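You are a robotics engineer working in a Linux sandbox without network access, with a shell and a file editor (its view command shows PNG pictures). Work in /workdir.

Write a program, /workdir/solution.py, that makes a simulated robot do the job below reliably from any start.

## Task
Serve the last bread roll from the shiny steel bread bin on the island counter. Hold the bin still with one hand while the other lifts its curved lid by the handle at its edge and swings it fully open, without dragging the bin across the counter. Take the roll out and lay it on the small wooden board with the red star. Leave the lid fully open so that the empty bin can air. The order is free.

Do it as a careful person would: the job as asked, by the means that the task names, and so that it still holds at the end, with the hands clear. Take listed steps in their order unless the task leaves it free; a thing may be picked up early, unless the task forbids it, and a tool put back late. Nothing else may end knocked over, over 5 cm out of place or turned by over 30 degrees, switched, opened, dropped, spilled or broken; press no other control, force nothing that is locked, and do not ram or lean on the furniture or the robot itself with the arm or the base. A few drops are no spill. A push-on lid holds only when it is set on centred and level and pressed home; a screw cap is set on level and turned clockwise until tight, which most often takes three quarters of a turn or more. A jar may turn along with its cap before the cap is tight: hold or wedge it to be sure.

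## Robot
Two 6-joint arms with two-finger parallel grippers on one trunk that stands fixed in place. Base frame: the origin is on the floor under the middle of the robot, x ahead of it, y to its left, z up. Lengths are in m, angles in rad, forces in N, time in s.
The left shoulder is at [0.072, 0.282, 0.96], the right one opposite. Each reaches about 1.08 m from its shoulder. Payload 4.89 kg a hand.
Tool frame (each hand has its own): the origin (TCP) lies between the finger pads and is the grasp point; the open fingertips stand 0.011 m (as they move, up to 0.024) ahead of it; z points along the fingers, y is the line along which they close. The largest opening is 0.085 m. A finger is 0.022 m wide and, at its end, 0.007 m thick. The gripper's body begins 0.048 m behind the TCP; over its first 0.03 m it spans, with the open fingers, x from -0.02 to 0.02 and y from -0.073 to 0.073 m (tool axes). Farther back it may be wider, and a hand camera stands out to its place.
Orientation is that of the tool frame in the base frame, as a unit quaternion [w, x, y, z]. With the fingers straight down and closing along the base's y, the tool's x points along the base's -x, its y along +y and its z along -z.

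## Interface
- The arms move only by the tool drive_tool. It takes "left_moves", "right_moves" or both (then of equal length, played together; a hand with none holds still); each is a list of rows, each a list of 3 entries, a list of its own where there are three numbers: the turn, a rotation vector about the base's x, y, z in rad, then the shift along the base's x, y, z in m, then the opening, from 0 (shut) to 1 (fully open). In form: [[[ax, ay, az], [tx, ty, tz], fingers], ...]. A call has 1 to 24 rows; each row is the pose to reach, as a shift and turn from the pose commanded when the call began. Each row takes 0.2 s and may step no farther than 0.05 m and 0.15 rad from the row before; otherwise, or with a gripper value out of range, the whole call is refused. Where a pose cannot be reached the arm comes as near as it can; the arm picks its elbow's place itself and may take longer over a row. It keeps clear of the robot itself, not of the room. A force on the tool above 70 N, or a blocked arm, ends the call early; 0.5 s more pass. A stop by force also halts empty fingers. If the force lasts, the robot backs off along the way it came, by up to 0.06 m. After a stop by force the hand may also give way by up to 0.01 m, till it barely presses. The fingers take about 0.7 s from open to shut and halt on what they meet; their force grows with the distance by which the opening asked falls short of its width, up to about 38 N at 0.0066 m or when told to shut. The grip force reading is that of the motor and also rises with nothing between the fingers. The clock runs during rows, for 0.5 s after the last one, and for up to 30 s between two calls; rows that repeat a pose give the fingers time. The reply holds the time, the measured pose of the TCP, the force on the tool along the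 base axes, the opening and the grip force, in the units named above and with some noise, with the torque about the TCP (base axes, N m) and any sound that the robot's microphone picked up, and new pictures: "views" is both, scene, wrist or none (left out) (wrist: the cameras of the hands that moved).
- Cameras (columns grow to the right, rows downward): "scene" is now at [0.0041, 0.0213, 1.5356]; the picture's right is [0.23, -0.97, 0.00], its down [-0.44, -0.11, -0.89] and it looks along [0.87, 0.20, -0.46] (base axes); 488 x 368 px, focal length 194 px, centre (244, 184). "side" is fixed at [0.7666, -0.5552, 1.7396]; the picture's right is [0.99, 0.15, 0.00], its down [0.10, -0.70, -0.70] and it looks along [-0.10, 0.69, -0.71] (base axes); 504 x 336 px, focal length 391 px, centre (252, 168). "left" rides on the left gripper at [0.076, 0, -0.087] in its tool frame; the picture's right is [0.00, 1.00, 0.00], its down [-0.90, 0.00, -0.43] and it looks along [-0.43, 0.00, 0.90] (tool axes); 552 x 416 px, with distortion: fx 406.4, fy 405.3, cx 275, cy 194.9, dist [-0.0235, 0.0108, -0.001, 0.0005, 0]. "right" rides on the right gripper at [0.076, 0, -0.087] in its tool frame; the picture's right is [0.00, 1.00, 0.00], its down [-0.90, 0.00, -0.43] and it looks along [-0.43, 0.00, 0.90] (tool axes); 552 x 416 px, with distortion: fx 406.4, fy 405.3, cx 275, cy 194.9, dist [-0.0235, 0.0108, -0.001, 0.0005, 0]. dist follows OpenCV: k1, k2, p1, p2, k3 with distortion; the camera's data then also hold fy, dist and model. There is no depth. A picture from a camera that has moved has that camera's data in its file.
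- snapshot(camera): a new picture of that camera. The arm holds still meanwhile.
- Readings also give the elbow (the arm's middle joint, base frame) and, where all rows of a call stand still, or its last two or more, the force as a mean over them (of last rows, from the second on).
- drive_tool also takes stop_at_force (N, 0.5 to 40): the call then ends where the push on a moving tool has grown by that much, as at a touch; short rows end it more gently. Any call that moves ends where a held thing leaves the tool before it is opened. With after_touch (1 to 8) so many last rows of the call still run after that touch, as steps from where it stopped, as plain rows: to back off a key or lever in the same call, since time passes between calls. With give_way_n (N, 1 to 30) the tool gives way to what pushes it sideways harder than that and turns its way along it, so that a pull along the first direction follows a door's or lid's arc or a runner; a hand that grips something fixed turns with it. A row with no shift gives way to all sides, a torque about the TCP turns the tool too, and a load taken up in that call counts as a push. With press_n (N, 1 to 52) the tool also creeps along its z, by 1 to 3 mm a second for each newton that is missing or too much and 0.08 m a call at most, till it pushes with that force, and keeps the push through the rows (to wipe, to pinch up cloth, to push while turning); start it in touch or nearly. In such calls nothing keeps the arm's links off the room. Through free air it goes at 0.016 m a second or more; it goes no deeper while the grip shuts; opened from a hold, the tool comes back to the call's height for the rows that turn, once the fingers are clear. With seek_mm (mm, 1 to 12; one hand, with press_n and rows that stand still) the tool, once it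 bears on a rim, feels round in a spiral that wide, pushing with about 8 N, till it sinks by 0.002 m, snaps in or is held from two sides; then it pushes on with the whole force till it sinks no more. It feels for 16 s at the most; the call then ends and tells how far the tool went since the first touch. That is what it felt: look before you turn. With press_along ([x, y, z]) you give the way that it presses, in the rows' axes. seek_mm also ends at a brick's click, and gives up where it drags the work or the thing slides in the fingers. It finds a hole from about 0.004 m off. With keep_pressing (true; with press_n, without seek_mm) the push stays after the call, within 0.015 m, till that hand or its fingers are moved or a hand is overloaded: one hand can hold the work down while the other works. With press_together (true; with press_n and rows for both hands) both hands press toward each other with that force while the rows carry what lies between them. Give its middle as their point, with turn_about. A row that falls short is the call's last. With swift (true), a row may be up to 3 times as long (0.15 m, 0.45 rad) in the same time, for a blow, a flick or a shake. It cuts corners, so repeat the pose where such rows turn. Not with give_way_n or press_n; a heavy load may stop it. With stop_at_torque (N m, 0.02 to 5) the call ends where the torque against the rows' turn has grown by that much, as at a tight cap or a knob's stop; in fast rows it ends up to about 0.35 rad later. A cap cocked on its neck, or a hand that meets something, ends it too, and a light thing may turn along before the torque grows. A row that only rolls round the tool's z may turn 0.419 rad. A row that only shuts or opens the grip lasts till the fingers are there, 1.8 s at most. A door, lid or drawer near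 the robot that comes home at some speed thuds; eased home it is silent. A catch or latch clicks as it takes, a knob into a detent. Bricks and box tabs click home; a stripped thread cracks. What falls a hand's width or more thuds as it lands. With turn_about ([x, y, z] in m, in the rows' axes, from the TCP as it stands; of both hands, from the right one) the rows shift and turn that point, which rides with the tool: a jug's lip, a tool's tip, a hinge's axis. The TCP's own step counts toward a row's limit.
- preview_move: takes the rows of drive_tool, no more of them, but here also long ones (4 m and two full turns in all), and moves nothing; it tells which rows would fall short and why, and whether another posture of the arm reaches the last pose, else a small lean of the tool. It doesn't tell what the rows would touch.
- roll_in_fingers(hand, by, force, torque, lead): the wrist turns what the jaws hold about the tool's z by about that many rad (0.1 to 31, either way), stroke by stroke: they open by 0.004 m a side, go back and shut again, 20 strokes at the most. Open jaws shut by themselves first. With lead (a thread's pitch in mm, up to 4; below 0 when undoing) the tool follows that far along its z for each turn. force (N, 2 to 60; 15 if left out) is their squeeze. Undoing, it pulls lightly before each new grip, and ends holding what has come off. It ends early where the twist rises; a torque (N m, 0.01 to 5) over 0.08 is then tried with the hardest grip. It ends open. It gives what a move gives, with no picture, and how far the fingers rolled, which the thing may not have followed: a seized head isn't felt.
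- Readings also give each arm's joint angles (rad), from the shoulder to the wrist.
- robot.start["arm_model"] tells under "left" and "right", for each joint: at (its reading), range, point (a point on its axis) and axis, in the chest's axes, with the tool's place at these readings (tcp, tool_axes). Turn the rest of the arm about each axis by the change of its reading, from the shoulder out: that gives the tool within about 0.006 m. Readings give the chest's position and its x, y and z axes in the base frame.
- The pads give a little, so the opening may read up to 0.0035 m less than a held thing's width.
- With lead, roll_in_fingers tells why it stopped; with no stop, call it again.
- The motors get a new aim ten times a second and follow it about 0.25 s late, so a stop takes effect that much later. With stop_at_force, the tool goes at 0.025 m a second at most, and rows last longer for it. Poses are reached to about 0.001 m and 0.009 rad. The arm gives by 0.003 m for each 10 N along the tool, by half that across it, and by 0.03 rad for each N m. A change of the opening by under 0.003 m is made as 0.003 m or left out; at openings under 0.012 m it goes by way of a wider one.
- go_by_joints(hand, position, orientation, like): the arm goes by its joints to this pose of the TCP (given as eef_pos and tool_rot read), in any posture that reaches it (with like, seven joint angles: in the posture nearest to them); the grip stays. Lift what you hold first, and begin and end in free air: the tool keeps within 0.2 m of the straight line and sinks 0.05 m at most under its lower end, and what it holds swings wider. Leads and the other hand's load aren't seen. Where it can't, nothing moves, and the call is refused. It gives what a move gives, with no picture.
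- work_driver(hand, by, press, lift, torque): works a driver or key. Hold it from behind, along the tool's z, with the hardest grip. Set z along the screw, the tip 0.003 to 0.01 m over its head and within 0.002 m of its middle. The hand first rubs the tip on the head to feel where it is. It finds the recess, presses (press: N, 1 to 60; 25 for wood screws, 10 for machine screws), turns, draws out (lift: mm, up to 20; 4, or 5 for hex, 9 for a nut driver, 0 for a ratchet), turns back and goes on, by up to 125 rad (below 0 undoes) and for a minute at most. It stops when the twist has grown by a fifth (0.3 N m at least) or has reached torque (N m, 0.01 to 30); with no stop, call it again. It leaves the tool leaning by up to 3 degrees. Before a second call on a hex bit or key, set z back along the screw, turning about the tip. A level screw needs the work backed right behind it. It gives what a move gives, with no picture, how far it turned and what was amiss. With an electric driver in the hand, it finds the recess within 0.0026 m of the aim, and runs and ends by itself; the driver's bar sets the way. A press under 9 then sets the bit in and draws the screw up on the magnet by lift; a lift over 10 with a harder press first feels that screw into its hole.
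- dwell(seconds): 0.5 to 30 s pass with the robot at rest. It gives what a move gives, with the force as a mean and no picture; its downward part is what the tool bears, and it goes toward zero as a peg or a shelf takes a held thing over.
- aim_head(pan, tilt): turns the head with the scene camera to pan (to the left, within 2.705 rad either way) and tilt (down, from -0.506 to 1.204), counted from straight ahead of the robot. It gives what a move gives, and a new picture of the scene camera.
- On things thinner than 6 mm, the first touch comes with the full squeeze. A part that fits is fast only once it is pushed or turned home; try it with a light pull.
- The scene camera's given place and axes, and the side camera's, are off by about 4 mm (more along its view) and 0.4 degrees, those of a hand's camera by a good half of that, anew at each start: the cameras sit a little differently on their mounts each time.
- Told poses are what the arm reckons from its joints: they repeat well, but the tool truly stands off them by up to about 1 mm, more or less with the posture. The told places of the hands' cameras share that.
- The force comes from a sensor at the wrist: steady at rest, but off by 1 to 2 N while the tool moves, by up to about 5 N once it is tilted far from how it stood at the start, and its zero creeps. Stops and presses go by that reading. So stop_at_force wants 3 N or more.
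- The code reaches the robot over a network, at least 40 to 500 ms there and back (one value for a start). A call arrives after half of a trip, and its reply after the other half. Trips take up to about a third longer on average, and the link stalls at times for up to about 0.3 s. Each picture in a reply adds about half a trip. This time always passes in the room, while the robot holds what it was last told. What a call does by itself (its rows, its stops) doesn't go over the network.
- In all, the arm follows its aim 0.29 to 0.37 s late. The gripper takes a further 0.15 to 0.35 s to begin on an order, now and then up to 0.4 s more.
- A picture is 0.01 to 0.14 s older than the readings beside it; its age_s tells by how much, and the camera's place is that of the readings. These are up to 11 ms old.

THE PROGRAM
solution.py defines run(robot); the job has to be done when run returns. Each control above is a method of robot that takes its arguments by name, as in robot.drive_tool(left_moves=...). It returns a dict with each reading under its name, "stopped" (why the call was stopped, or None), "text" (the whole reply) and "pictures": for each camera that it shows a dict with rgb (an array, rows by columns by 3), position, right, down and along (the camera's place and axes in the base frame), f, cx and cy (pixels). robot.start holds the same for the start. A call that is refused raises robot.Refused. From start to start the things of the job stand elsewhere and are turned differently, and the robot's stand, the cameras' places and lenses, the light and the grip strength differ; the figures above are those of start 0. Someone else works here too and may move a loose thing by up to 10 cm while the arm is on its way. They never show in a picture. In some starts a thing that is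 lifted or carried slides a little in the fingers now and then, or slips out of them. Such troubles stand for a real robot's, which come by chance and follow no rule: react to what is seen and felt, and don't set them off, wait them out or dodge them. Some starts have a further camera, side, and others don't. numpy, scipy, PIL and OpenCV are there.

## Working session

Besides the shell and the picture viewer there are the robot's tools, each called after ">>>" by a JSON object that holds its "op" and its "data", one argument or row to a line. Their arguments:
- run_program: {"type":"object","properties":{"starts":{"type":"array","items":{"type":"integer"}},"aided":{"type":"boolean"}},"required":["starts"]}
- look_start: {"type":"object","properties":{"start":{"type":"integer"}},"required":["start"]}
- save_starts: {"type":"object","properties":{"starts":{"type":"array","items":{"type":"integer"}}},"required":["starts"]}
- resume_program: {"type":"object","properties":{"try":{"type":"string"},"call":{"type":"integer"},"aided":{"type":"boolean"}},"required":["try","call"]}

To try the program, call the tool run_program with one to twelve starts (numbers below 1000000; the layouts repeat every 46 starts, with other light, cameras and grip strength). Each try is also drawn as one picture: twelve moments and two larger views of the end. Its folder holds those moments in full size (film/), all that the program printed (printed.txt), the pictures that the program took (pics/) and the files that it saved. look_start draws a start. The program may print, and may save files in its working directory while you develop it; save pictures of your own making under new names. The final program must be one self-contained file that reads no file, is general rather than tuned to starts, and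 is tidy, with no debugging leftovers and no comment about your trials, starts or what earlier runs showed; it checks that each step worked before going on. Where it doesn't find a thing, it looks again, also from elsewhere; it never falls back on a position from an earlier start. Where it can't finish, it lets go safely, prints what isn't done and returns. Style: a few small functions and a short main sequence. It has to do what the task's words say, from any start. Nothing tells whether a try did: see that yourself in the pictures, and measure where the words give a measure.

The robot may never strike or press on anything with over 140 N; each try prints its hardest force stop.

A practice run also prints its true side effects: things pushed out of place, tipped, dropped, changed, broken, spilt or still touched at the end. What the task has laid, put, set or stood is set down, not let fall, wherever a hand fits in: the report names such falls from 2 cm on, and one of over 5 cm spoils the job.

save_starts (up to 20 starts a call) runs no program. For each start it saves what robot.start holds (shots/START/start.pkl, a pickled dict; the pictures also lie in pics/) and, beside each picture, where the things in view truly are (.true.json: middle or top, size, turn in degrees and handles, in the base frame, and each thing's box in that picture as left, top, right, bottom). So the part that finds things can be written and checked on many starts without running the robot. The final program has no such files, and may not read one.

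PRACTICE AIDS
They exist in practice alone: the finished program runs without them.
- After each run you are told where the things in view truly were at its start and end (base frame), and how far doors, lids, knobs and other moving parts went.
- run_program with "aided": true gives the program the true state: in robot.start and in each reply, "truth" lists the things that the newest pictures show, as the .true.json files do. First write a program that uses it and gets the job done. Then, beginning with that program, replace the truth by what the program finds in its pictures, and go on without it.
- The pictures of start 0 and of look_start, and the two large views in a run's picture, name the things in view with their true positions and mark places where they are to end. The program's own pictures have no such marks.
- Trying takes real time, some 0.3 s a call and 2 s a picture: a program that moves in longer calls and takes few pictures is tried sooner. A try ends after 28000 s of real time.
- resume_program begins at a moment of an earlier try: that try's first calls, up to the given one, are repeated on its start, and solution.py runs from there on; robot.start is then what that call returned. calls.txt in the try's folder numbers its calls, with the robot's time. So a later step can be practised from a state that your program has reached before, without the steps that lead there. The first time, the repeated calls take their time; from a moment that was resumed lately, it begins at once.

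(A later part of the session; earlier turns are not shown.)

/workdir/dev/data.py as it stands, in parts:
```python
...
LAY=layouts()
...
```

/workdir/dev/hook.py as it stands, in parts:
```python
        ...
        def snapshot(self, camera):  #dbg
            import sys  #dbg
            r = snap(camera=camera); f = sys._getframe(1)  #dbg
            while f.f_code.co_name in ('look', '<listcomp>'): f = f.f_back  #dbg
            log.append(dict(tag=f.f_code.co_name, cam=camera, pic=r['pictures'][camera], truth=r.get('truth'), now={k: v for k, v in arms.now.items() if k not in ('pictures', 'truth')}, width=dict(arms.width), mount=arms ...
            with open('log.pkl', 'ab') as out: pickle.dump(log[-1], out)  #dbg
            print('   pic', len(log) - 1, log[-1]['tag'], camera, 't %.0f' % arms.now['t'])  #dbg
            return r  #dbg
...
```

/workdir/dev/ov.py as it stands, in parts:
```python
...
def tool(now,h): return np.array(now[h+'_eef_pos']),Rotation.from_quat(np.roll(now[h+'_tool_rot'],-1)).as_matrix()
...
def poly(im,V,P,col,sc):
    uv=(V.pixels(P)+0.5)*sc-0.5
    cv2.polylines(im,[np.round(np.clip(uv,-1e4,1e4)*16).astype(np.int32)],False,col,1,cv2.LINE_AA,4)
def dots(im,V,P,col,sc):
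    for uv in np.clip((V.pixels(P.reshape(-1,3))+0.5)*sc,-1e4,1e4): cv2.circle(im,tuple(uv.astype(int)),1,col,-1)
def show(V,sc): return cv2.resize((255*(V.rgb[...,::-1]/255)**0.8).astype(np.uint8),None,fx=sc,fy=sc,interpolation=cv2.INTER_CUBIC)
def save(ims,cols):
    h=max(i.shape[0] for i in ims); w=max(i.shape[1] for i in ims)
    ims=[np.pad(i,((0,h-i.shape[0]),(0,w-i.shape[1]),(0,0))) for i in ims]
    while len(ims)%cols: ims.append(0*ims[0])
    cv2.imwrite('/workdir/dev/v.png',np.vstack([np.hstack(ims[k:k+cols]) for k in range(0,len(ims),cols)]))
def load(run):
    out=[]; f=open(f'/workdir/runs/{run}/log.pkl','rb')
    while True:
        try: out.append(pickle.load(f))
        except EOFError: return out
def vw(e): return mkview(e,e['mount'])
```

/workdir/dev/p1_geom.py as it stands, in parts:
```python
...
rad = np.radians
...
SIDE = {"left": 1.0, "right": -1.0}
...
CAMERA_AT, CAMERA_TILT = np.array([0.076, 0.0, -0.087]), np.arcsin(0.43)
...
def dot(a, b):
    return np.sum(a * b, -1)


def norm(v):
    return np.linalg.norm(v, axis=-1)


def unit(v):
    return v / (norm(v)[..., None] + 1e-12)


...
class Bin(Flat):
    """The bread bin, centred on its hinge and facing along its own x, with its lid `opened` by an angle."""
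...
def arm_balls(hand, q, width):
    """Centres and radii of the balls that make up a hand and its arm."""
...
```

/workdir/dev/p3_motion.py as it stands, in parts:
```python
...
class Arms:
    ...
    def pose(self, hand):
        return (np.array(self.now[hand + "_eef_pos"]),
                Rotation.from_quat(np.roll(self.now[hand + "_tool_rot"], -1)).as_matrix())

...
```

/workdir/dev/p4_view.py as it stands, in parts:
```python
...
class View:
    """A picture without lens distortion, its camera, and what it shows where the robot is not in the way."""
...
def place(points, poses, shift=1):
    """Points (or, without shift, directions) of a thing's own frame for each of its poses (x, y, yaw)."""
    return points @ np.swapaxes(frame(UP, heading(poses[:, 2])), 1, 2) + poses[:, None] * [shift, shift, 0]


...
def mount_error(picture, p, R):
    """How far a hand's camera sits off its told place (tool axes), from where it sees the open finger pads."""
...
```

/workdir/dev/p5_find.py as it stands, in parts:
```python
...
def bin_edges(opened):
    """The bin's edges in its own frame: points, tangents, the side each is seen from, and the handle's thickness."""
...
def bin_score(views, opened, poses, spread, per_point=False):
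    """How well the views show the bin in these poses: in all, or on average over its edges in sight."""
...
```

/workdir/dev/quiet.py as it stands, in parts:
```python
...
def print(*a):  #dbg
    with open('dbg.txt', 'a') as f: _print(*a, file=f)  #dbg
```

```bash
cd /workdir/runs; for d in 018_start*; do echo "== $d: $(grep -E 'FAULT|FIRE|belief|Could|Done' $d/dbg.txt | tr '\n' '|' | cut -c1-260)"; done; echo; grep -v -E "route|travel|pic " 018_start442/dbg.txt | cut -c1-170; echo; grep -v -E "route|travel|pic " 018_start235/dbg.txt | cut -c1-170
```

```text
== 018_start140: FAULT handle /workdir/runs/018_start140|   FIRE handle|Done: the roll lies on the board and the lid is fully open.|
== 018_start187: FAULT board /workdir/runs/018_start187|   FIRE board|   board belief off by [ 0.00901708 -0.08954715  0.        ]|Done: the roll lies on the board and the lid is fully open.|
== 018_start235: FAULT bin /workdir/runs/018_start235|   FIRE bin|   bin belief off by [ 0.03936163 -0.02144603  0.        ]|Done: the roll lies on the board and the lid is fully open.|
== 018_start282: FAULT bin /workdir/runs/018_start282|   FIRE bin|   bin belief off by [ 0.03794803 -0.00557575  0.        ]|Done: the roll lies on the board and the lid is fully open.|
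== 018_start329: FAULT roll /workdir/runs/018_start329|   FIRE roll|   roll belief off by [-4.39547770e-05 -6.10690612e-02  0.00000000e+00]|Done: the roll lies on the board and the lid is fully open.|
== 018_start376: FAULT slip /workdir/runs/018_start376|   FIRE slip|Done: the roll lies on the board and the lid is fully open.|
== 018_start442: FAULT roll /workdir/runs/018_start442|Could not open the lid and lay the roll on the board: the lid is not fully open|
== 018_start46: FAULT bin /workdir/runs/018_start46|   FIRE bin|   bin belief off by [-0.0113924  0.024521   0.       ]|Done: the roll lies on the board and the lid is fully open.|
== 018_start488: FAULT slip /workdir/runs/018_start488|Could not open the lid and lay the roll on the board: the lid is not fully open|
== 018_start536: FAULT bin /workdir/runs/018_start536|   FIRE bin|   bin belief off by [-0.03604649 -0.02688437 -0.        ]|Done: the roll lies on the board and the lid is fully open.|
== 018_start582: FAULT board /workdir/runs/018_start582|   FIRE board|   board belief off by [0.02224452 0.08720769 0.        ]|Done: the roll lies on the board and the lid is fully open.|
== 018_start93: FAULT board /workdir/runs/018_start93|   FIRE board|   board belief off by [-0.08375394 -0.03294355 -0.        ]|Could not lay the roll on the board: the roll is not to be seen|

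FAULT roll /workdir/runs/018_start442
   mount [ 0.0017 -0.0007  0.0002] 2.05
   mount [ 0.0035  0.0025 -0.0028] 1.93
SURVEY
   lid 0 margin 57 edges alone 0
   fit_bin [0.8297 0.23   4.0014] [0.92 0.87] opened 0.0
   board [ 0.946  -0.099   6.0214] 1.99 [0.38, 1.03, 0.59]
   bowl [ 0.85   -0.3853  0.    ] 1.64
OPEN 0.40454185956492467 right [ 1.    1.31  0.    0.31 -0.84 -1.  ] [-0.35  0.26  0.    1.  ]
   refit [0.8283 0.2197 4.0014] [1.06 0.55] opened 1.5
SURVEY
   lid 4 margin 37 edges alone 4
   fit_bin [0.8283 0.2287 4.0014] [0.85 0.87] opened 1.5
   board [ 0.946  -0.099   6.0094] 2.01 [0.38, 1.05, 0.59]
OPEN 0.4045418595649152 right [ 1.    1.31  0.    0.31 -0.84 -1.  ] [-0.35  0.26  0.    1.  ]
   refit [0.829  0.219  4.0014] [1.08 0.55] opened 1.5
SURVEY
   lid 4 margin 32 edges alone 4
   fit_bin [0.828  0.229  4.0014] [0.85 0.89] opened 1.5
   board [ 0.946  -0.099   6.0214] 2.00 [0.37, 1.04, 0.59]
OPEN 0.40454185956492555 right [ 1.    1.31  0.    0.31 -0.84 -1.  ] [-0.35  0.26  0.    1.  ]
   refit [0.828  0.219  4.0014] [1.01 0.54] opened 2.0
SURVEY
   lid 4 margin 41 edges alone 4
   fit_bin [0.827  0.2273 3.9974] [0.77 0.83] opened 2.0
   board [ 0.946  -0.099   6.0214] 2.06 [0.43, 1.05, 0.59]
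OPEN 0.40454185956492084 right [ 1.    1.31  0.    0.31 -0.84 -1.  ] [-0.35  0.26  0.    1.  ]
   refit [0.8283 0.219  3.9974] [0.94 0.53] opened 2.0
SURVEY
   lid 4 margin 35 edges alone 4
   fit_bin [0.8273 0.2273 3.9994] [0.79 0.82] opened 2.0
   board [ 0.946  -0.099   6.0214] 2.04 [0.41, 1.04, 0.59]
OPEN 0.4045418595649264 right [ 1.    1.31  0.    0.31 -0.84 -1.  ] [-0.35  0.26  0.    1.  ]
   refit [0.8277 0.219  3.9994] [0.94 0.61] opened 2.0
SURVEY
   lid 4 margin 32 edges alone 4
   fit_bin [0.8277 0.228  3.9994] [0.79 0.83] opened 2.0
   board [ 0.946  -0.099   6.0214] 2.08 [0.43, 1.05, 0.6]
Could not open the lid and lay the roll on the board: the lid is not fully open

FAULT bin /workdir/runs/018_start235
   mount [ 0.0013 -0.0008  0.0018] 1.96
   mount [ 0.0007  0.0028 -0.0013] 1.86
SURVEY
   lid 0 margin 58 edges alone 0
   fit_bin [0.822  0.1627 4.2148] [0.91 0.73] opened 0.0
   board [ 0.901  -0.172   0.2978] 2.26 [0.33, 1.23, 0.71]
   bowl [ 0.84   -0.4353  0.    ] 2.02
   FIRE bin
   bin belief off by [ 0.03936163 -0.02144603  0.        ]
OPEN 0.6863092170178422 left [-1.    1.57  0.    0.31  0.   -1.  ] [ 0.    0.26 -0.87  1.  ]
   refit [0.85   0.1479 4.2148] [0.32 0.79] opened 0.0
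   STOP left stopped in row 13 (left hand): the force on the tool changed by as much as was asked; the commanded 
   touch left push 0.7 [ 0.0002 -0.0003  0.0053]
   STOP left stopped in row 4 (left hand): the force on the tool changed by as much as was asked; the commanded p
   touch left push 0.9 [ 0.0001 -0.0003  0.0053]
   hold [-0.0003 -0.0002 -0.001 ] [-2.2  0.1 30.6]
   STOP right stopped in row 6 (right hand): the force on the tool changed by as much as was asked; the commanded 
   swing 6.5 0.0092 [3.3, -1.5, -4.2]
   STOP right stopped in row 5 (right hand): the force on the tool changed by as much as was asked; the commanded 
   swing 9.4 0.0087 [6.4, -1.2, -2.9]
   STOP right stopped in row 5 (right hand): the force on the tool changed by as much as was asked; the commanded 
   swing 12.1 0.0087 [4.7, -2.2, -4.0]
   swing 78.0 0.0132 [-1.6, -11.6, -1.8]
   SHORT [] [ 0.03  0.23  1.37  1.89  1.43 -0.45] [ 0.     0.    -0.032]
SURVEY
   lid 77 margin 2 edges alone 20
   fit_bin [0.832  0.1612 4.3288] [0.22 0.37] opened 77.0
   lid 83 margin 61 edges alone 83
   fit_bin [0.8233 0.1373 4.6137] [0.8  0.72] opened 83.0
   board [ 0.9    -0.172   0.2978] 2.32 [0.36, 1.22, 0.74]
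LOCATE
   roll [0.7486 0.1226 3.05  ] 0.95 [0.0, 0.94]
   look right 0.17
   roll [0.7532 0.118  3.0892] 0.97 [0.97]
   carry left [2.12 0.99 0.99] z [ 0.15  0.65 -0.74] x [-0.17 -0.72 -0.67]
   carry right [0.88 0.03 0.02] z [-0.38  0.74 -0.56] x [-0.25  0.5   0.83]
CARRY right 0.93
   roll [0.7538 0.1228 3.0572] 0.75 [0.75]
   shift [0.0022 0.0027 0.0033]
   holds 0.0557 [1.1, 1.0, 1.1]
LAY [ 0.894 -0.168  0.987] 0.02
   holds 0.0557 [0.6, 0.4, 0.8]
   board [ 0.905  -0.173   0.2956] 0.82 [0.27, 0.55, -0.0]
   STOP right stopped in row 5 (right hand): the force on the tool changed by as much as was asked; the commanded 
   touch right push 1.2 [-0.0003  0.001   0.0204]
   set down True [-0.0003  0.001  -0.0046]
SURVEY
   lid 83 margin 62 edges alone 83
   fit_bin [0.8227 0.1373 4.6137] [0.74 0.76] opened 83.0
   board [ 0.9    -0.173   0.2978] 2.26 [0.56, 0.94, 0.76]
LOCATE
   roll [ 0.9062 -0.1766  0.168 ] 1.73 [0.8, 0.93]
   look right 0.03
   roll [ 0.9082 -0.1756  3.2572] 0.92 [0.92]
SURVEY
   lid 83 margin 63 edges alone 83
   fit_bin [0.8227 0.1373 4.6157] [0.74 0.77] opened 83.0
   board [ 0.9    -0.173   0.2978] 2.26 [0.56, 0.93, 0.76]
Done: the roll lies on the board and the lid is fully open.
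```

```bash
cd /workdir/runs; grep -v -E "route|travel|pic " 018_start93/dbg.txt | cut -c1-170; echo; grep -v -E "route|travel|pic " 018_start187/dbg.txt | cut -c1-170
```

```text
FAULT board /workdir/runs/018_start93
   mount [-0.0022  0.0003 -0.0025] 1.91
   mount [-0.002  -0.0003 -0.003 ] 2.16
SURVEY
   lid 0 margin 62 edges alone 0
   fit_bin [0.8583 0.2517 4.5029] [0.99 0.79] opened 0.0
   board [ 0.729  -0.127   0.1636] 2.77 [0.89, 1.26, 0.61]
   bowl [ 0.8627 -0.3927  0.    ] 1.40
OPEN 2.257247110454154 left [-1.    1.57  0.    0.31 -0.63 -1.  ] [-0.35  0.26 -1.05  1.  ]
   refit [0.8583 0.2533 4.5029] [1.13 0.33] opened 0.0
   STOP left stopped in row 12 (left hand): the force on the tool changed by as much as was asked; the commanded 
   touch left push -0.8 [-0.0004  0.0002  0.0059]
   STOP left stopped in row 3 (left hand): the force on the tool changed by as much as was asked; the commanded p
   touch left push -0.3 [-0.0005  0.0002  0.0059]
   hold [-0.0007  0.0006 -0.0003] [-3.6 -2.1 34.8]
   swing 26.4 0.008 [-1.0, 0.8, -4.2]
   swing 53.8 0.008 [-2.9, 1.5, -6.3]
   swing 78.7 0.008 [-2.0, 0.1, -4.2]
   STOP right stopped in row 6 (right hand): the force on the tool changed by as much as was asked; the commanded 
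   swing 80.0 0.008 [-1.3, 3.2, -1.0]
   STOP right stopped in row 6 (right hand): the force on the tool changed by as much as was asked; the commanded 
   swing 80.9 0.008 [0.0, 2.1, -1.0]
   STOP right stopped in row 4 (right hand): the force on the tool changed by as much as was asked; the commanded 
   swing 81.0 0.008 [2.8, 3.2, -0.8]
SURVEY
   lid 81 margin 56 edges alone 81
   fit_bin [0.858  0.2537 4.5049] [0.84 0.89] opened 81.0
   board [ 0.73  -0.128  0.18 ] 2.78 [0.87, 1.24, 0.67]
LOCATE
   roll [0.7848 0.2412 3.05  ] 1.13 [0.22, 0.92]
   look right 0.17
   roll [ 0.7838  0.2406 -0.272 ] 0.98 [0.98]
   FIRE board
   board belief off by [-0.08375394 -0.03294355 -0.        ]
   carry left [0.88 0.01 0.  ] z [-0.16  0.44 -0.88] x [ 0.29 -0.83 -0.47]
   carry right [0.96 0.02 0.02] z [-0.14  0.82 -0.56] x [-0.09  0.55  0.83]
CARRY left 0.89
   roll [0.7856 0.242  2.9256] 0.57 [0.57]
   shift [0.0006 0.0022 0.0003]
   holds 0.0528 [1.1, 0.6, 0.9]
LAY [ 0.649 -0.158  0.99 ] 0.00
   holds 0.0528 [1.3, 1.1, 0.9]
   board [ 0.709  -0.134   3.2594] 0.67 [0.22, 0.17, 0.29]
   STOP left stopped in row 5 (left hand): the force on the tool changed by as much as was asked; the commanded p
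   touch left push 1.8 [0.0001 0.0003 0.0201]
   set down True [ 0.0001  0.0003 -0.0049]
SURVEY
   lid 81 margin 62 edges alone 81
   fit_bin [0.858  0.2537 4.5049] [0.83 0.84] opened 81.0
   board [ 0.729  -0.128   6.4534] 2.72 [0.86, 1.25, 0.61]
LOCATE
   roll [ 0.7776 -0.107   1.7388] 0.76 [0.4, 0.36]
   look right 0.02
   roll [ 0.7718 -0.1422  5.7036] 0.44 [0.44]
   look right 0.25
   roll [0.8168 0.602  6.2236] 0.27 [0.27]
   look right 0.04
   roll [ 0.7682 -0.1476 -0.496 ] 0.44 [0.44]
SURVEY
   lid 81 margin 6 edges alone 81
   fit_bin [0.8587 0.2537 4.5049] [0.92 0.58] opened 81.0
   board [ 0.73  -0.127  0.192] 1.81 [0.03, 1.15, 0.62]
   roll [ 0.763  -0.0962  1.0872] 0.48 [0.01, 0.47]
   look right 0.25
   roll [ 0.8178  0.5996 -0.016 ] 0.30 [0.3]
   look left 0.04
   roll [ 0.7626 -0.0954  1.0676] 0.44 [0.44]
SURVEY
   lid 81 margin 17 edges alone 1
   fit_bin [0.8593 0.2553 4.5169] [0.84 0.48] opened 81.0
   board [ 0.729  -0.128   0.1876] 2.85 [0.99, 1.21, 0.65]
   roll [ 0.7672 -0.1184  5.6396] 0.70 [0.38, 0.32]
   look right 0.02
   roll [ 0.7622 -0.108   6.0156] 0.45 [0.45]
   look right 0.23
   roll [0.8168 0.5968 0.2036] 0.26 [0.26]
   look left 0.04
   roll [ 0.7616 -0.0958  4.2928] 0.45 [0.45]
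Could not lay the roll on the board: the roll is not to be seen

FAULT board /workdir/runs/018_start187
   mount [-0.0007  0.0008 -0.0007] 1.67
   mount [0.0002 0.0008 0.0007] 1.90
SURVEY
   lid 0 margin 59 edges alone 0
   fit_bin [0.8723 0.2077 2.9829] [0.85 1.05] opened 0.0
   board [ 0.831 -0.111  0.036] 2.77 [0.87, 1.17, 0.74]
   bowl [ 0.8973 -0.3827  0.    ] 1.98
OPEN 0.2152122070793096 right [ 1.    1.57  0.    0.31 -0.63 -1.  ] [ 0.    0.26 -0.52 -1.  ]
   refit [0.8723 0.2097 2.9829] [1.29 0.59] opened 0.0
   STOP right stopped in row 14 (right hand): the force on the tool changed by as much as was asked; the commanded
   touch right push -0.3 [-0.     -0.0002  0.0051]
   STOP right stopped in row 5 (right hand): the force on the tool changed by as much as was asked; the commanded 
   touch right push 0.1 [-0.0001 -0.0002  0.0051]
   hold [-0.0008 -0.0005 -0.0014] [ 3.   0.7 32.4]
   swing 26.8 0.0081 [-1.4, 3.1, -1.6]
   swing 53.8 0.0075 [-1.1, 1.0, -0.1]
   swing 78.7 0.0081 [-0.7, 2.7, 1.6]
   STOP left stopped in row 12 (left hand): the force on the tool changed by as much as was asked; the commanded 
   swing 82.4 0.0081 [-0.4, -0.8, 0.4]
SURVEY
   lid 82 margin 54 edges alone 2
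   fit_bin [0.8723 0.208  2.9849] [0.83 0.94] opened 82.0
   board [ 0.831 -0.111  0.024] 2.76 [0.85, 1.17, 0.74]
LOCATE
   roll [0.861  0.2818 4.4928] 1.99 [1.0, 1.0]
   look left 0.10
   roll [0.8604 0.2832 4.564 ] 0.96 [0.96]
   FIRE board
   board belief off by [ 0.00901708 -0.08954715  0.        ]
   carry left [0.8  0.01 0.11] z [ 0.49  0.3  -0.82] x [-0.7  -0.43 -0.57]
   carry right [1.0379e+02 5.0000e-01 5.0000e-02] z [ 0.52  0.55 -0.65] x [0.35 0.56 0.75]
CARRY left 0.91
   roll [0.8594 0.2842 1.2668] 0.73 [0.73]
   shift [0.0003 0.0014 0.0002]
   holds 0.0525 [0.8, 0.6, 0.6]
LAY [ 0.816 -0.198  0.99 ] 0.11
   holds 0.0525 [0.9, 1.4, 0.7]
   board [ 0.833 -0.112  0.036] 0.90 [0.39, 0.11, 0.4]
   STOP left stopped in row 12 (left hand): the force on the tool changed by as much as was asked; the commanded 
   touch left push 2.7 [-0.0001 -0.      0.0117]
   set down True [-0.0001 -0.     -0.0133]
SURVEY
   lid 82 margin 56 edges alone 82
   fit_bin [0.8723 0.2077 2.9789] [0.86 0.95] opened 82.0
   board [ 0.831 -0.104  0.048] 2.74 [0.84, 1.17, 0.74]
LOCATE
   roll [ 0.8218 -0.2066  2.9176] 1.65 [0.67, 0.98]
   look right 0.04
   roll [ 0.822 -0.206  2.97 ] 0.99 [0.99]
   carry left [0.43 0.   0.  ] z [ 0.47 -0.33 -0.82] x [-0.67  0.47 -0.57]
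   carry right [0.42 0.   0.  ] z [ 0.39 -0.27 -0.88] x [ 0.72 -0.5   0.47]
CARRY right 0.42
   roll [ 0.8226 -0.2068  3.05  ] 0.74 [0.74]
   shift [0.0008 0.0003 0.0004]
   holds 0.0481 [1.5, 1.6, 1.3]
LAY [ 0.828 -0.102  0.99 ] 0.00
   holds 0.0481 [1.4, 0.8, 1.3]
   board [ 0.832 -0.102  0.036] 2.22 [0.74, 0.82, 0.65]
   STOP right stopped in row 24 (right hand): the force on the tool changed by as much as was asked; the commanded
   touch right push 1.9 [-0.0005  0.0002  0.0236]
   set down True [-0.0005  0.0003 -0.0014]
SURVEY
   lid 82 margin 55 edges alone 2
   fit_bin [0.8727 0.2077 2.9829] [0.86 0.94] opened 82.0
   board [ 0.832 -0.104  0.048] 2.71 [0.91, 1.05, 0.75]
LOCATE
   roll [ 0.8304 -0.109  -0.184 ] 1.77 [0.82, 0.94]
   look right 0.02
   roll [ 0.8308 -0.109   2.906 ] 0.97 [0.97]
SURVEY
   lid 82 margin 52 edges alone 2
   fit_bin [0.8727 0.2073 2.9809] [0.84 0.94] opened 82.0
   board [ 0.832 -0.104  0.048] 2.71 [0.91, 1.05, 0.75]
Done: the roll lies on the board and the lid is fully open.
```

```bash
cd /workdir/dev; cat ov.py; cat v12.py; cat sl.py | head -30; grep -E "refit|hold |STOP|SHORT|travel|pic" /workdir/runs/018_start442/dbg.txt | head -16 | cut -c1-150;  grep -E "refit|mount|OPEN" /workdir/runs/018_start488/dbg.txt | head -5
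```

```text
import contextlib
from p6_job import *
from data import *

def tool(now,h): return np.array(now[h+'_eef_pos']),Rotation.from_quat(np.roll(now[h+'_tool_rot'],-1)).as_matrix()
def mounts(L):
    with contextlib.redirect_stdout(None): return {e['cam']:mount_error(e['pic'],*tool(e['now'],e['cam'])) for e in L if e['tag']=='survey'}
def mkview(e,M=None):
    now=e['now']; balls=[arm_balls(h,np.delete(now[h+'_joint angles'],2),e['width'][h]) for h in SIDE]
    return View(e['pic'],tool(now,e['cam'])[1]@M[e['cam']] if M and e['cam'] in M else 0,balls)
def poly(im,V,P,col,sc):
    uv=(V.pixels(P)+0.5)*sc-0.5
    cv2.polylines(im,[np.round(np.clip(uv,-1e4,1e4)*16).astype(np.int32)],False,col,1,cv2.LINE_AA,4)
def dots(im,V,P,col,sc):
    for uv in np.clip((V.pixels(P.reshape(-1,3))+0.5)*sc,-1e4,1e4): cv2.circle(im,tuple(uv.astype(int)),1,col,-1)
def show(V,sc): return cv2.resize((255*(V.rgb[...,::-1]/255)**0.8).astype(np.uint8),None,fx=sc,fy=sc,interpolation=cv2.INTER_CUBIC)
def save(ims,cols):
    h=max(i.shape[0] for i in ims); w=max(i.shape[1] for i in ims)
    ims=[np.pad(i,((0,h-i.shape[0]),(0,w-i.shape[1]),(0,0))) for i in ims]
    while len(ims)%cols: ims.append(0*ims[0])
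    cv2.imwrite('/workdir/dev/v.png',np.vstack([np.hstack(ims[k:k+cols]) for k in range(0,len(ims),cols)]))
def load(run):
    out=[]; f=open(f'/workdir/runs/{run}/log.pkl','rb')
    while True:
        try: out.append(pickle.load(f))
        except EOFError: return out
def vw(e): return mkview(e,e['mount'])
import glob,os,p5_find
from ov import *
p5_find.print=lambda *a:None
rows=[]
for d in sorted(glob.glob('/workdir/runs/01[036]_*')):
    run=os.path.basename(d); T=Bin(*LAY[int(run.split('start')[1])%46]['bin']); L=load(run)
    sv=[vw(e) for e in L[:2]]; cl=[vw(e) for e in L if e['tag']=='try_opening'][:2]
    b=fit_bin(sv,Bin(*(T.pose+[.002,.002,0])),(0.003,0.002),6)[0]
    c,q=fit_bin(cl,b,(0.002,0.001),0)
    j=fit_bin(cl+sv,b,(0.002,0.0012),3)[0]
    o=fit_bin(cl[1:],b,(0.002,0.001),0)[0]; h=fit_bin(cl[:1],b,(0.002,0.001),0)[0]
    e=np.r_[tuple(T.local(x.centre)[:2]*1000 for x in (b,c,j,o,h))]; rows.append(e)
    print(run,e.round(1),np.round(q,2),'yaw %.1f'%np.degrees(b.pose[2]-T.pose[2]))
print('survey close joint opener holder'); print(np.mean(rows,0).round(1)); print(np.std(rows,0).round(1)); print(np.abs(rows).max(0).round(1))
from ov import *
import sys
ims=[]; cols=int(sys.argv[1]); sc=float(sys.argv[2])
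for a in sys.argv[3:]:
    run,idx=a.split(':'); L=load(run)
    for k in ([int(v) for v in idx.split(',')] if idx[0].isdigit() else [k for k,e in enumerate(L) if e['tag']==idx]):
        e=L[k]; im=cv2.resize(e['pic']['rgb'][...,::-1],None,fx=sc,fy=sc,interpolation=cv2.INTER_AREA); cv2.putText(im,f"{run} {k} {e['tag']} {e['cam']}",(3,15),0,0.5,(0,255,0),1); ims.append(im)
save(ims,cols)
   travel left [-0.0003  0.0001  0.0006] rows 10
   travel right [0.     0.0001 0.0005] rows 10
   pic 0 survey left t 6
   pic 1 survey right t 6
   pic 2 survey scene t 6
   travel left [ 0.0001 -0.0016 -0.0003] rows 26
   travel right [-0.0007 -0.0001  0.001 ] rows 27
   pic 3 try_opening right t 29
   pic 4 try_opening left t 29
   refit [0.8283 0.2197 4.0014] [1.06 0.55] opened 1.5
   travel left [ 0.0013  0.0001 -0.0004] rows 26
   travel right [-0.0003 -0.0003  0.0014] rows 27
   pic 5 survey left t 55
   pic 6 survey right t 55
   pic 7 survey scene t 55
   travel left [-0.0013  0.0005  0.0001] rows 26
   mount [-0.0032  0.0005  0.002 ] 1.91
   mount [-0.0003  0.0013  0.0068] 1.53
OPEN 0.4045418595649227 right [ 1.    1.31  0.    0.31 -0.84 -1.  ] [-0.35  0.26  0.    1.  ]
   refit [0.8303 0.2243 3.9994] [1.04 0.62] opened 1.5
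OPEN 0.4045418595649144 right [ 1.    1.31  0.    0.31 -0.84 -1.  ] [-0.35  0.26  0.    1.  ]
```

```bash
cd /workdir/dev; cat > v13.py <<'E'
import sys,p5_find
from ov import *
p5_find.print=lambda *a:None
ims=[]
for run,fit in [('018_start442',(0.8283,0.2197,4.0014,rad(1.5))),('018_start488',(0.8303,0.2243,3.9994,rad(1.5)))]:
    T=Bin(*LAY[int(run.split('start')[1])%46]['bin']); L=load(run); print(T.pose)
    for e in [e for e in L if e['tag']=='try_opening'][:2]:
        V=vw(e); im=show(V,1.5)
        for b,col in ((T,(0,255,0)),(Bin(*fit),(0,0,255))):
            P,Tn,F,r=bin_edges(b.opened); P=place(P,b.pose[None])[0]; F=place(F,b.pose[None],0)[0]
            dots(im,V,P[dot(F,unit(V.eye-P))>0.1],col,1.5)
        ims.append(im)
        print(run,e['cam'],'true q',bin_score([V],0.0,T.pose[None],0.001,True), 'fit q',bin_score([V],fit[3],np.array(fit[:3])[None],0.001,True))
save(ims,2)
E
python3 v13.py
```

```text
[0.832      0.23       3.99680399]
018_start442 right true q [0.27890682] fit q [1.0604583]
018_start442 left true q [0.8497615] fit q [0.55312127]
[0.832      0.23       3.99680399]
018_start488 right true q [0.4235725] fit q [1.0433371]
018_start488 left true q [0.6514449] fit q [0.6244074]
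```

View /workdir/dev/v.png

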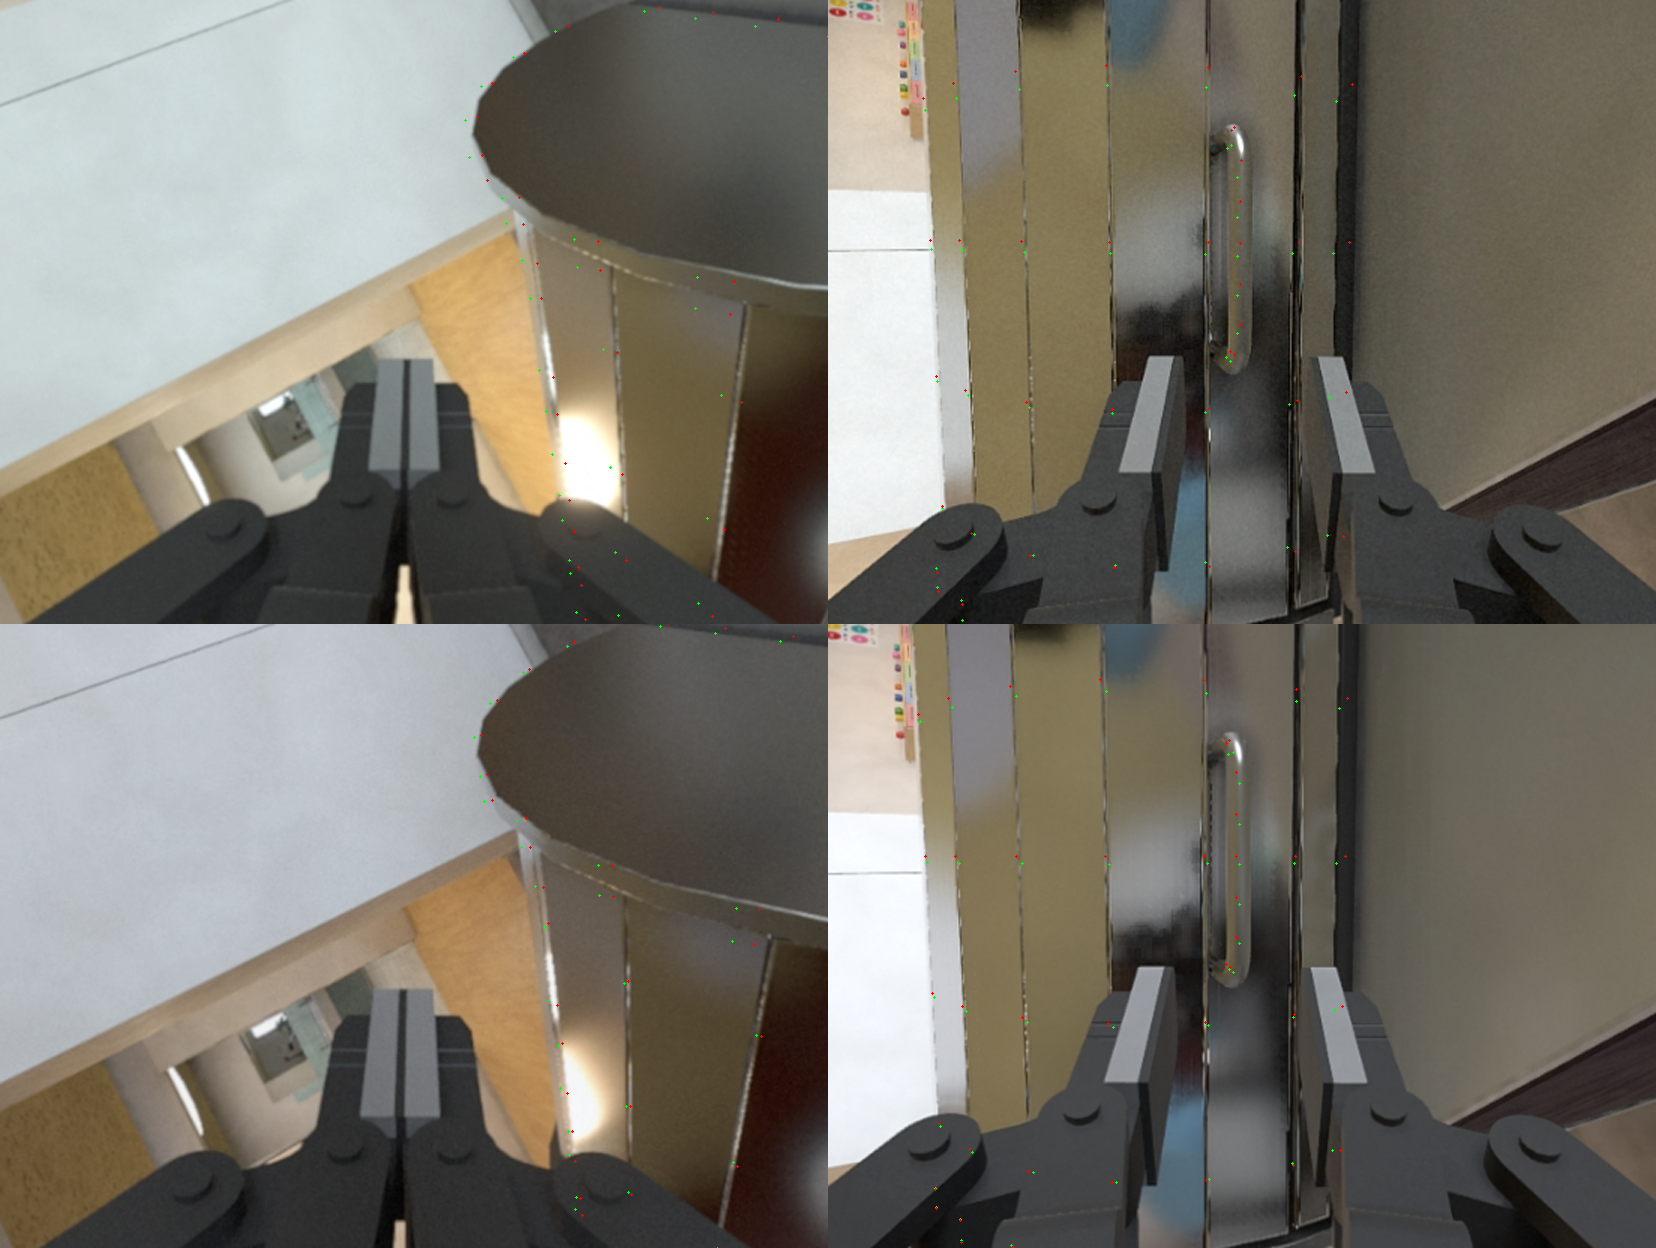

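```bash
cd /workdir/dev; cat > v14.py <<'E'
import sys,glob,os,p5_find
from ov import *
p5_find.print=lambda *a:None
for d in sorted(glob.glob('/workdir/runs/01[678]_*')):
    run=os.path.basename(d); T=Bin(*LAY[int(run.split('start')[1])%46]['bin']); L=load(run)
    es=[e for e in L if e['tag']=='try_opening'][:2]
    if 'FIRE bin' in open(d+'/dbg.txt').read(): continue
    out=run
    for e in es:
        p,R=tool(e['now'],e['cam']); drift=(np.array(e['pic']['position'])-(p+R@CAMERA_AT))*1000
        V=vw(e)
        # camera shift (across its sight) that best explains the picture with the true bin
        best=None
        for a in np.arange(-6,6.1,1):
            for b in np.arange(-6,6.1,1):
                W=V; eye=V.eye.copy(); V.eye=eye+(a*V.axes[0]+b*V.axes[1])/1000
                s=bin_score([V],0.0,T.pose[None],0.001,True)[0]; V.eye=eye
                if best is None or s>best[0]: best=(s,a,b)
        out+=f" | {e['cam'][0]} age {e['pic'].get('age_s')} drift {np.linalg.norm(drift):.1f} best q {best[0]:.2f} shift {best[1]:+.0f} {best[2]:+.0f} mount {np.round(e['mount'][e['cam']]*1000,1)}"
    print(out,flush=True)
E
timeout 560 python3 v14.py
```

```text
016_start115 | r age 0.05 drift 0.9 best q 1.14 shift +1 +0 mount [-1.5 -3.7 -1.3] | l age 0.022 drift 0.5 best q 0.85 shift +0 -1 mount [-0.5 -0.5  1. ]
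016_start15 | r age 0.086 drift 1.8 best q 1.26 shift -1 +0 mount [-4.7 -5.3  2.7] | l age 0.09 drift 1.1 best q 0.87 shift +2 +1 mount [-2.3 -1.8  4. ]
016_start162 | r age 0.031 drift 0.6 best q 1.05 shift +2 +1 mount [ 2.5 -1.7 -0.8] | l age 0.041 drift 0.5 best q 0.84 shift +1 +2 mount [ 2.3 -1.2 -1.3]
016_start210 | r age 0.051 drift 1.8 best q 1.23 shift +1 +0 mount [ 1.7 -1.5 -1.8] | l age 0.032 drift 0.9 best q 0.89 shift +0 +1 mount [-1.3  1.   0.5]
016_start257 | r age 0.07 drift 1.4 best q 1.09 shift +0 -1 mount [-0.8  1.3  0.7] | l age 0.069 drift 0.5 best q 0.70 shift +0 +6 mount [ 2.  -1.8 -1.8]
016_start304 | r age 0.046 drift 1.0 best q 1.19 shift -2 -1 mount [ 0.  -1.7  1.7] | l age 0.026 drift 1.0 best q 0.90 shift -1 -1 mount [ 0.2  0.3 -0.2]
016_start352 | r age 0.035 drift 0.7 best q 1.09 shift -1 +1 mount [ 2.7 -2.  -1. ] | l age 0.031 drift 0.4 best q 0.73 shift +0 +0 mount [ 1.2 -3.3  1. ]
016_start399 | r age 0.096 drift 0.9 best q 1.29 shift +0 +0 mount [-0.2  0.8  3. ] | l age 0.126 drift 0.9 best q 0.63 shift +0 +6 mount [0.5 2.8 4.7]
016_start446 | r age 0.02 drift 1.1 best q 1.06 shift -1 +1 mount [-1.2 -1.7  0.7] | l age 0.035 drift 0.8 best q 0.77 shift -1 -1 mount [1.  0.3 0.5]
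016_start493 | r age 0.118 drift 1.3 best q 1.25 shift -1 -1 mount [-3.5 -0.8 -0.2] | l age 0.122 drift 0.7 best q 0.70 shift -1 +1 mount [ 0.8  2.  -1.8]
016_start525 | r age 0.021 drift 0.6 best q 1.34 shift -1 +0 mount [ 2.7 -1.  -4.2] | l age 0.032 drift 0.7 best q 0.67 shift +0 +6 mount [ 0.8  0.7 -1. ]
016_start68 | r age 0.105 drift 1.2 best q 0.99 shift +0 -1 mount [ 1.7  2.5 -4.7] | l age 0.1 drift 0.5 best q 0.79 shift -1 +4 mount [-1.7  1.2  3.8]
017_start138029 | r age 0.039 drift 0.7 best q 1.14 shift +0 +0 mount [-0.7 -0.3  3.7] | l age 0.032 drift 0.8 best q 0.71 shift +0 +3 mount [-4.7 -1.7  2.8]
017_start162 | r age 0.043 drift 1.1 best q 1.07 shift +2 +1 mount [ 2.5 -1.7 -0.8] | l age 0.046 drift 0.5 best q 0.88 shift +2 +2 mount [ 2.3 -1.2 -1.3]
017_start23025 | r age 0.019 drift 1.1 best q 1.24 shift +1 +0 mount [-0.2  1.2 -0.7] | l age 0.024 drift 0.7 best q 0.74 shift +0 +6 mount [0.2 3.7 3.5]
017_start304 | r age 0.052 drift 1.0 best q 1.20 shift -2 -1 mount [ 0.  -1.7  1.7] | l age 0.022 drift 0.6 best q 0.84 shift -1 -1 mount [ 0.2  0.3 -0.2]
017_start352 | r age 0.022 drift 1.4 best q 1.22 shift -1 +1 mount [ 2.7 -2.  -1. ] | l age 0.017 drift 0.5 best q 0.74 shift +0 +2 mount [ 1.2 -3.3  1. ]
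017_start399 | r age 0.096 drift 1.1 best q 1.30 shift +0 +0 mount [-0.2  0.8  3. ] | l age 0.115 drift 0.9 best q 0.66 shift +1 -5 mount [0.5 2.8 4.7]
017_start460006 | r age 0.049 drift 0.7 best q 1.01 shift +0 +2 mount [ 2.2 -0.2 -0.5] | l age 0.032 drift 0.4 best q 0.86 shift -1 +4 mount [-1.5  2.7  1.2]
017_start4601 | l age 0.019 drift 0.9 best q 1.06 shift +0 +1 mount [ 0.7 -0.7 -0.2] | r age 0.02 drift 0.9 best q 0.71 shift +0 -1 mount [ 1.3  3.  -0.8]
017_start46013 | l age 0.097 drift 0.7 best q 1.07 shift +0 +1 mount [-1.7  0.2 -2.3] | r age 0.114 drift 1.4 best q 0.76 shift +0 +3 mount [-0.5  0.   0.2]
017_start920014 | r age 0.033 drift 1.5 best q 1.32 shift +1 +0 mount [0.  0.  0.2] | l age 0.029 drift 0.6 best q 0.76 shift +1 +6 mount [ 0.  -0.3 -0.3]
017_start92010 | l age 0.028 drift 0.8 best q 1.02 shift -2 +0 mount [-0.5  3.5  3. ] | r age 0.015 drift 0.9 best q 0.70 shift -2 +1 mount [0.2 0.  0.8]
017_start9217 | r age 0.037 drift 0.9 best q 1.30 shift +2 +0 mount [1.7 0.  1. ] | l age 0.042 drift 0.7 best q 0.70 shift +0 +2 mount [-2.  -2.   2.5]
018_start140 | r age 0.04 drift 1.2 best q 1.20 shift -2 +0 mount [-0.3  1.3 -0.7] | l age 0.024 drift 0.6 best q 0.84 shift +1 +0 mount [-0.5  0.3  0.8]
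018_start187 | r age 0.082 drift 0.7 best q 1.24 shift -2 +1 mount [0.2 0.8 0.7] | l age 0.078 drift 0.7 best q 0.76 shift +0 +2 mount [-0.7  0.8 -0.7]
018_start329 | r age 0.028 drift 1.1 best q 1.15 shift +2 +1 mount [ 4.   3.  -6.2] | l age 0.036 drift 0.5 best q 0.87 shift +0 -1 mount [-0.5  0.7  2.7]
018_start376 | r age 0.054 drift 1.5 best q 1.14 shift -1 +0 mount [-4.3  3.8 -0.8] | l age 0.031 drift 0.6 best q 0.82 shift -1 +2 mount [ 4.5  1.3 -2.8]
018_start442 | r age 0.04 drift 1.4 best q 1.13 shift -5 +2 mount [ 3.5  2.5 -2.8] | l age 0.02 drift 0.8 best q 0.85 shift +0 +0 mount [ 1.7 -0.7  0.2]
018_start488 | r age 0.04 drift 1.7 best q 0.98 shift -2 +1 mount [-0.3  1.3  6.8] | l age 0.045 drift 0.5 best q 0.82 shift +1 -1 mount [-3.2  0.5  2. ]
018_start582 | r age 0.035 drift 1.3 best q 1.10 shift -2 -2 mount [-3.2 -1.   1.5] | l age 0.043 drift 0.8 best q 0.71 shift +1 +1 mount [ 1.7 -0.2 -2.7]
018_start93 | l age 0.034 drift 0.6 best q 1.08 shift +0 +0 mount [-2.2  0.3 -2.5] | r age 0.031 drift 1.5 best q 0.76 shift -2 +2 mount [-2.  -0.3 -3. ]
```

```bash
cd /workdir/dev; cat x1.py; sed -n 1,14p /workdir/runs/018_start442/calls.txt; cat > x2.py <<'E'


def run(robot):
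    import pickle
    out = [robot.start]
    for k in range(4):
        out.append(robot.snapshot(camera="right"))
        out.append(robot.dwell(seconds=0.5))
    pickle.dump(out, open("settle.pkl", "wb"))
E
./build.sh p1_geom.py p2_plan.py p4_view.py p5_find.py p3_motion.py p6_job.py x2.py
```

```text
def run(robot):
    robot.start["pictures"] = {c: robot.snapshot(camera=c)["pictures"][c] for c in ("left", "right", "scene")}
    arms = Arms(robot)
    way = np.array([[0.002, 0.29, 1.192, 1.731, 1.566, 0.003], [0.0007, 0.299, 1.205, 1.7144, 1.6241, -0.1276], [-0.0001, 0.3074, 1.2182, 1.7003, 1.6837, -0.2584], [0.0002, 0.3144, 1.2318, 1.6913, 1.7459, -0.3898], [0.0019, 0.3197, 1.246, 1.6894, 1.8118, -0.5218], [0.0055, 0.3228, 1.261, 1.6964, 1.8819, -0.6543], [0.0112, 0.3236, 1.2767, 1.7135, 1.9565, -0.7872], [0.0191, 0.3222, 1.2933, 1.7413, 2.0351, -0.9198], [0.0293, 0.3188, 1.3105, 1.7798, 2.1168, -1.0516], [0.0417, 0.3139, 1.3283, 1.8285, 2.2003, -1.1816], [0.0562, 0.3082, 1.3465, 1.8863, 2.2838, -1.3087], [0.0723, 0.3025, 1.3649, 1.9515, 2.3651, -1.4318], [0.0899, 0.2977, 1.3831, 2.0224, 2.4419, -1.5497], [0.1085, 0.2948, 1.401, 2.0969, 2.5119, -1.6612], [0.1277, 0.2946, 1.4182, 2.1727, 2.5729, -1.7652], [0.147, 0.298, 1.4344, 2.2478, 2.6227, -1.8608], [0.1663, 0.3056, 1.4496, 2.3204, 2.66, -1.9474], [0.185, 0.3178, 1.4634, 2.389, 2.6837, -2.0247], [0.2031, 0.3349, 1.4759, 2.4525, 2.6933, -2.0928], [0.2203, 0.3569, 1.4871, 2.5102, 2.6893, -2.1519], [0.2367, 0.3834, 1.497, 2.5622, 2.6725, -2.2029], [0.2522, 0.414, 1.5058, 2.6089, 2.6447, -2.247], [0.2671, 0.4477, 1.5136, 2.6511, 2.6079, -2.2855], [0.2814, 0.4837, 1.5208, 2.6902, 2.5649, -2.3202], [0.2955, 0.5208, 1.5277, 2.7275, 2.5187, -2.353]])
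    way = np.stack([np.interp(np.arange(0, 24.1, 0.5), np.arange(25), q) for q in way.T], -1)
    ps, Rs = links("left", way)[:2]
    for k in range(0, 48, 4):
        p0, R0 = arms.aim["left"]
        rows = [[t.tolist(), s.tolist(), 1] for t, s in zip(Rotation.from_matrix(Rs[k:k + 4] @ R0.T).as_rotvec(), ps[k:k + 4] - p0)]
        _print(k, way[k + 3].round(2), robot.preview_move(left_moves=rows)["text"][:500])
        arms.follow("left", ps[k:k + 4], Rs[k:k + 4])
        _print("   got", arms.joints("left"), np.round(arms.pose("left")[0] - ps[k + 3], 3), arms.now["stopped"], arms.now["text"].split("head pan")[-1][20:])
        if norm(arms.pose("left")[0] - ps[k + 3]) > 0.02:
            _print(arms.now["text"]); break
1 3.2 s drive_tool
2 6.2 s drive_tool
3 6.5 s snapshot
4 6.9 s snapshot
5 7.4 s snapshot
6 20.4 s drive_tool
7 21.8 s drive_tool
8 27.6 s drive_tool
9 29.2 s drive_tool
10 29.5 s snapshot
11 30.0 s snapshot
12 33.5 s drive_tool
13 34.8 s dwell
14 38.8 s drive_tool
1016 ../solution.py
```

>>> {"op": "resume_program", "data": {
  "try": "018_start442",
  "call": 9
}}

```text
start 442: the program ran to its end; ended at 36 s after 8 calls; force stops 0; side effects: none; picture: runs/019_start442/film.png
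truly, at the start (base frame, m): bread bin middle [0.832, 0.23, 1.029], turned -41.0 degrees; bread bin lid middle [0.783, 0.173, 1.06], turned to -0.0 degrees (shut 0.0, open 82.0); breakfast board middle [0.951, -0.101, 0.956], turned -105.0 degrees
truly, at the end (base frame, m): bread bin middle [0.832, 0.23, 1.029], turned -41.0 degrees; bread bin lid middle [0.783, 0.173, 1.06], turned to -0.0 degrees (shut 0.0, open 82.0); breakfast board middle [0.951, -0.101, 0.956], turned -105.0 degrees; tin cupboard top drawer middle [0.757, 0.075, 0.811], slid to 0.0 (shut 0.0, open 0.225)
truly, parts that move: bread bin lid turns from 0 (shut) to 82 (open) degrees: -0 at the start, -0 to -0 on the way, -0 at the end; tin cupboard top drawer slides from 0 (shut) to 225 (open) mm: 0 at the start, 0 to 0 on the way, 0 at the end
```

```bash
cd /workdir/dev; cat > v15.py <<'E'
import pickle,p5_find,p4_view
from ov import *
O=pickle.load(open('/workdir/runs/019_start442/settle.pkl','rb'))
T=Bin(*LAY[442%46]['bin'])
e=[e for e in load('018_start442') if e['tag']=='try_opening'][0]
M=e['mount']['right']; p,R=tool(e['now'],'right')
for pic in [e['pic']]+[o['pictures']['right'] for o in O[1::2]]:
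    V=View(pic,R@M,[arm_balls(h,np.delete(e['now'][h+'_joint angles'],2),e['width'][h]) for h in SIDE])
    best=None
    for a in np.arange(-6,6.1,.5):
        for b in np.arange(-6,6.1,.5):
            eye=V.eye.copy(); V.eye=eye+(a*V.axes[0]+b*V.axes[1])/1000
            s=bin_score([V],0.0,T.pose[None],0.001,True)[0]; V.eye=eye
            if best is None or s>best[0]: best=(s,a,b)
    print(pic['position'],pic['along'],pic['age_s'],best, pic['f'],pic['cx'],pic['cy'],pic['dist'])
E
python3 v15.py; cat > v16.py <<'E'
import pickle,glob
from ov import *
import json
from PIL import Image
ims=[]
for run in ('018_start442','018_start488'):
    e=[e for e in load(run) if e['tag']=='survey' and e['cam']=='right'][0]
    p,R=tool(e['now'],'right'); print(run,e['mount']['right'],mount_error(e['pic'],p,R))
    V=View(e['pic'],R@e['mount']['right']); im=show(V,3)
    x, inner, rubber, outer, root, tip = 0.0112, 0.0427, 0.0444, 0.0494, -0.0261, 0.0085
    pad = np.array([[(x, outer, root), (x, outer, tip)], [(x, rubber, root), (x, rubber, tip)],
                    [(x, rubber, tip), (x, outer, tip)], [(x, rubber, root), (x, outer, root)],
                    [(0.008, inner, 0.0115), (-0.006, inner, 0.0115)], [(-0.0106, inner, -0.014), (-0.0106, inner, 0.0045)]])
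    for s in np.vstack([pad, pad * [1, -1, 1]]): poly(im,V,p+s@R.T,(0,255,0),3)
    ims.append(im[600:1150])
save(ims,1)
E
python3 v16.py
```

```text
[ 0.9425 -0.0297  1.1939] [ 0.046   0.9657 -0.2554] 0.04 (np.float32(1.1287459), np.float64(-5.0), np.float64(2.0)) 406.4 275.0 194.9 [-0.0235  0.0108 -0.001   0.0005  0.    ]
[ 0.9426 -0.0294  1.194 ] [ 0.0462  0.9657 -0.2554] 0.04 (np.float32(1.1394697), np.float64(-4.5), np.float64(2.0)) 406.4 275.0 194.9 [-0.0235  0.0108 -0.001   0.0005  0.    ]
[ 0.9427 -0.0296  1.194 ] [ 0.0465  0.9657 -0.2554] 0.049 (np.float32(1.1398003), np.float64(-4.5), np.float64(1.5)) 406.4 275.0 194.9 [-0.0235  0.0108 -0.001   0.0005  0.    ]
[ 0.9427 -0.0296  1.194 ] [ 0.0465  0.9657 -0.2554] 0.045 (np.float32(1.1268492), np.float64(-4.5), np.float64(2.0)) 406.4 275.0 194.9 [-0.0235  0.0108 -0.001   0.0005  0.    ]
[ 0.9427 -0.0296  1.194 ] [ 0.0465  0.9657 -0.2554] 0.038 (np.float32(1.1394511), np.float64(-4.5), np.float64(2.0)) 406.4 275.0 194.9 [-0.0235  0.0108 -0.001   0.0005  0.    ]
   mount [ 0.0032  0.0028 -0.0023] 1.63
018_start442 [ 0.0035      0.0025     -0.00283333] [ 0.00316667  0.00283333 -0.00233333]
   mount [0.0005 0.0018 0.0063] 1.55
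018_start488 [-0.00033333  0.00133333  0.00683333] [0.0005     0.00183333 0.00633333]
```

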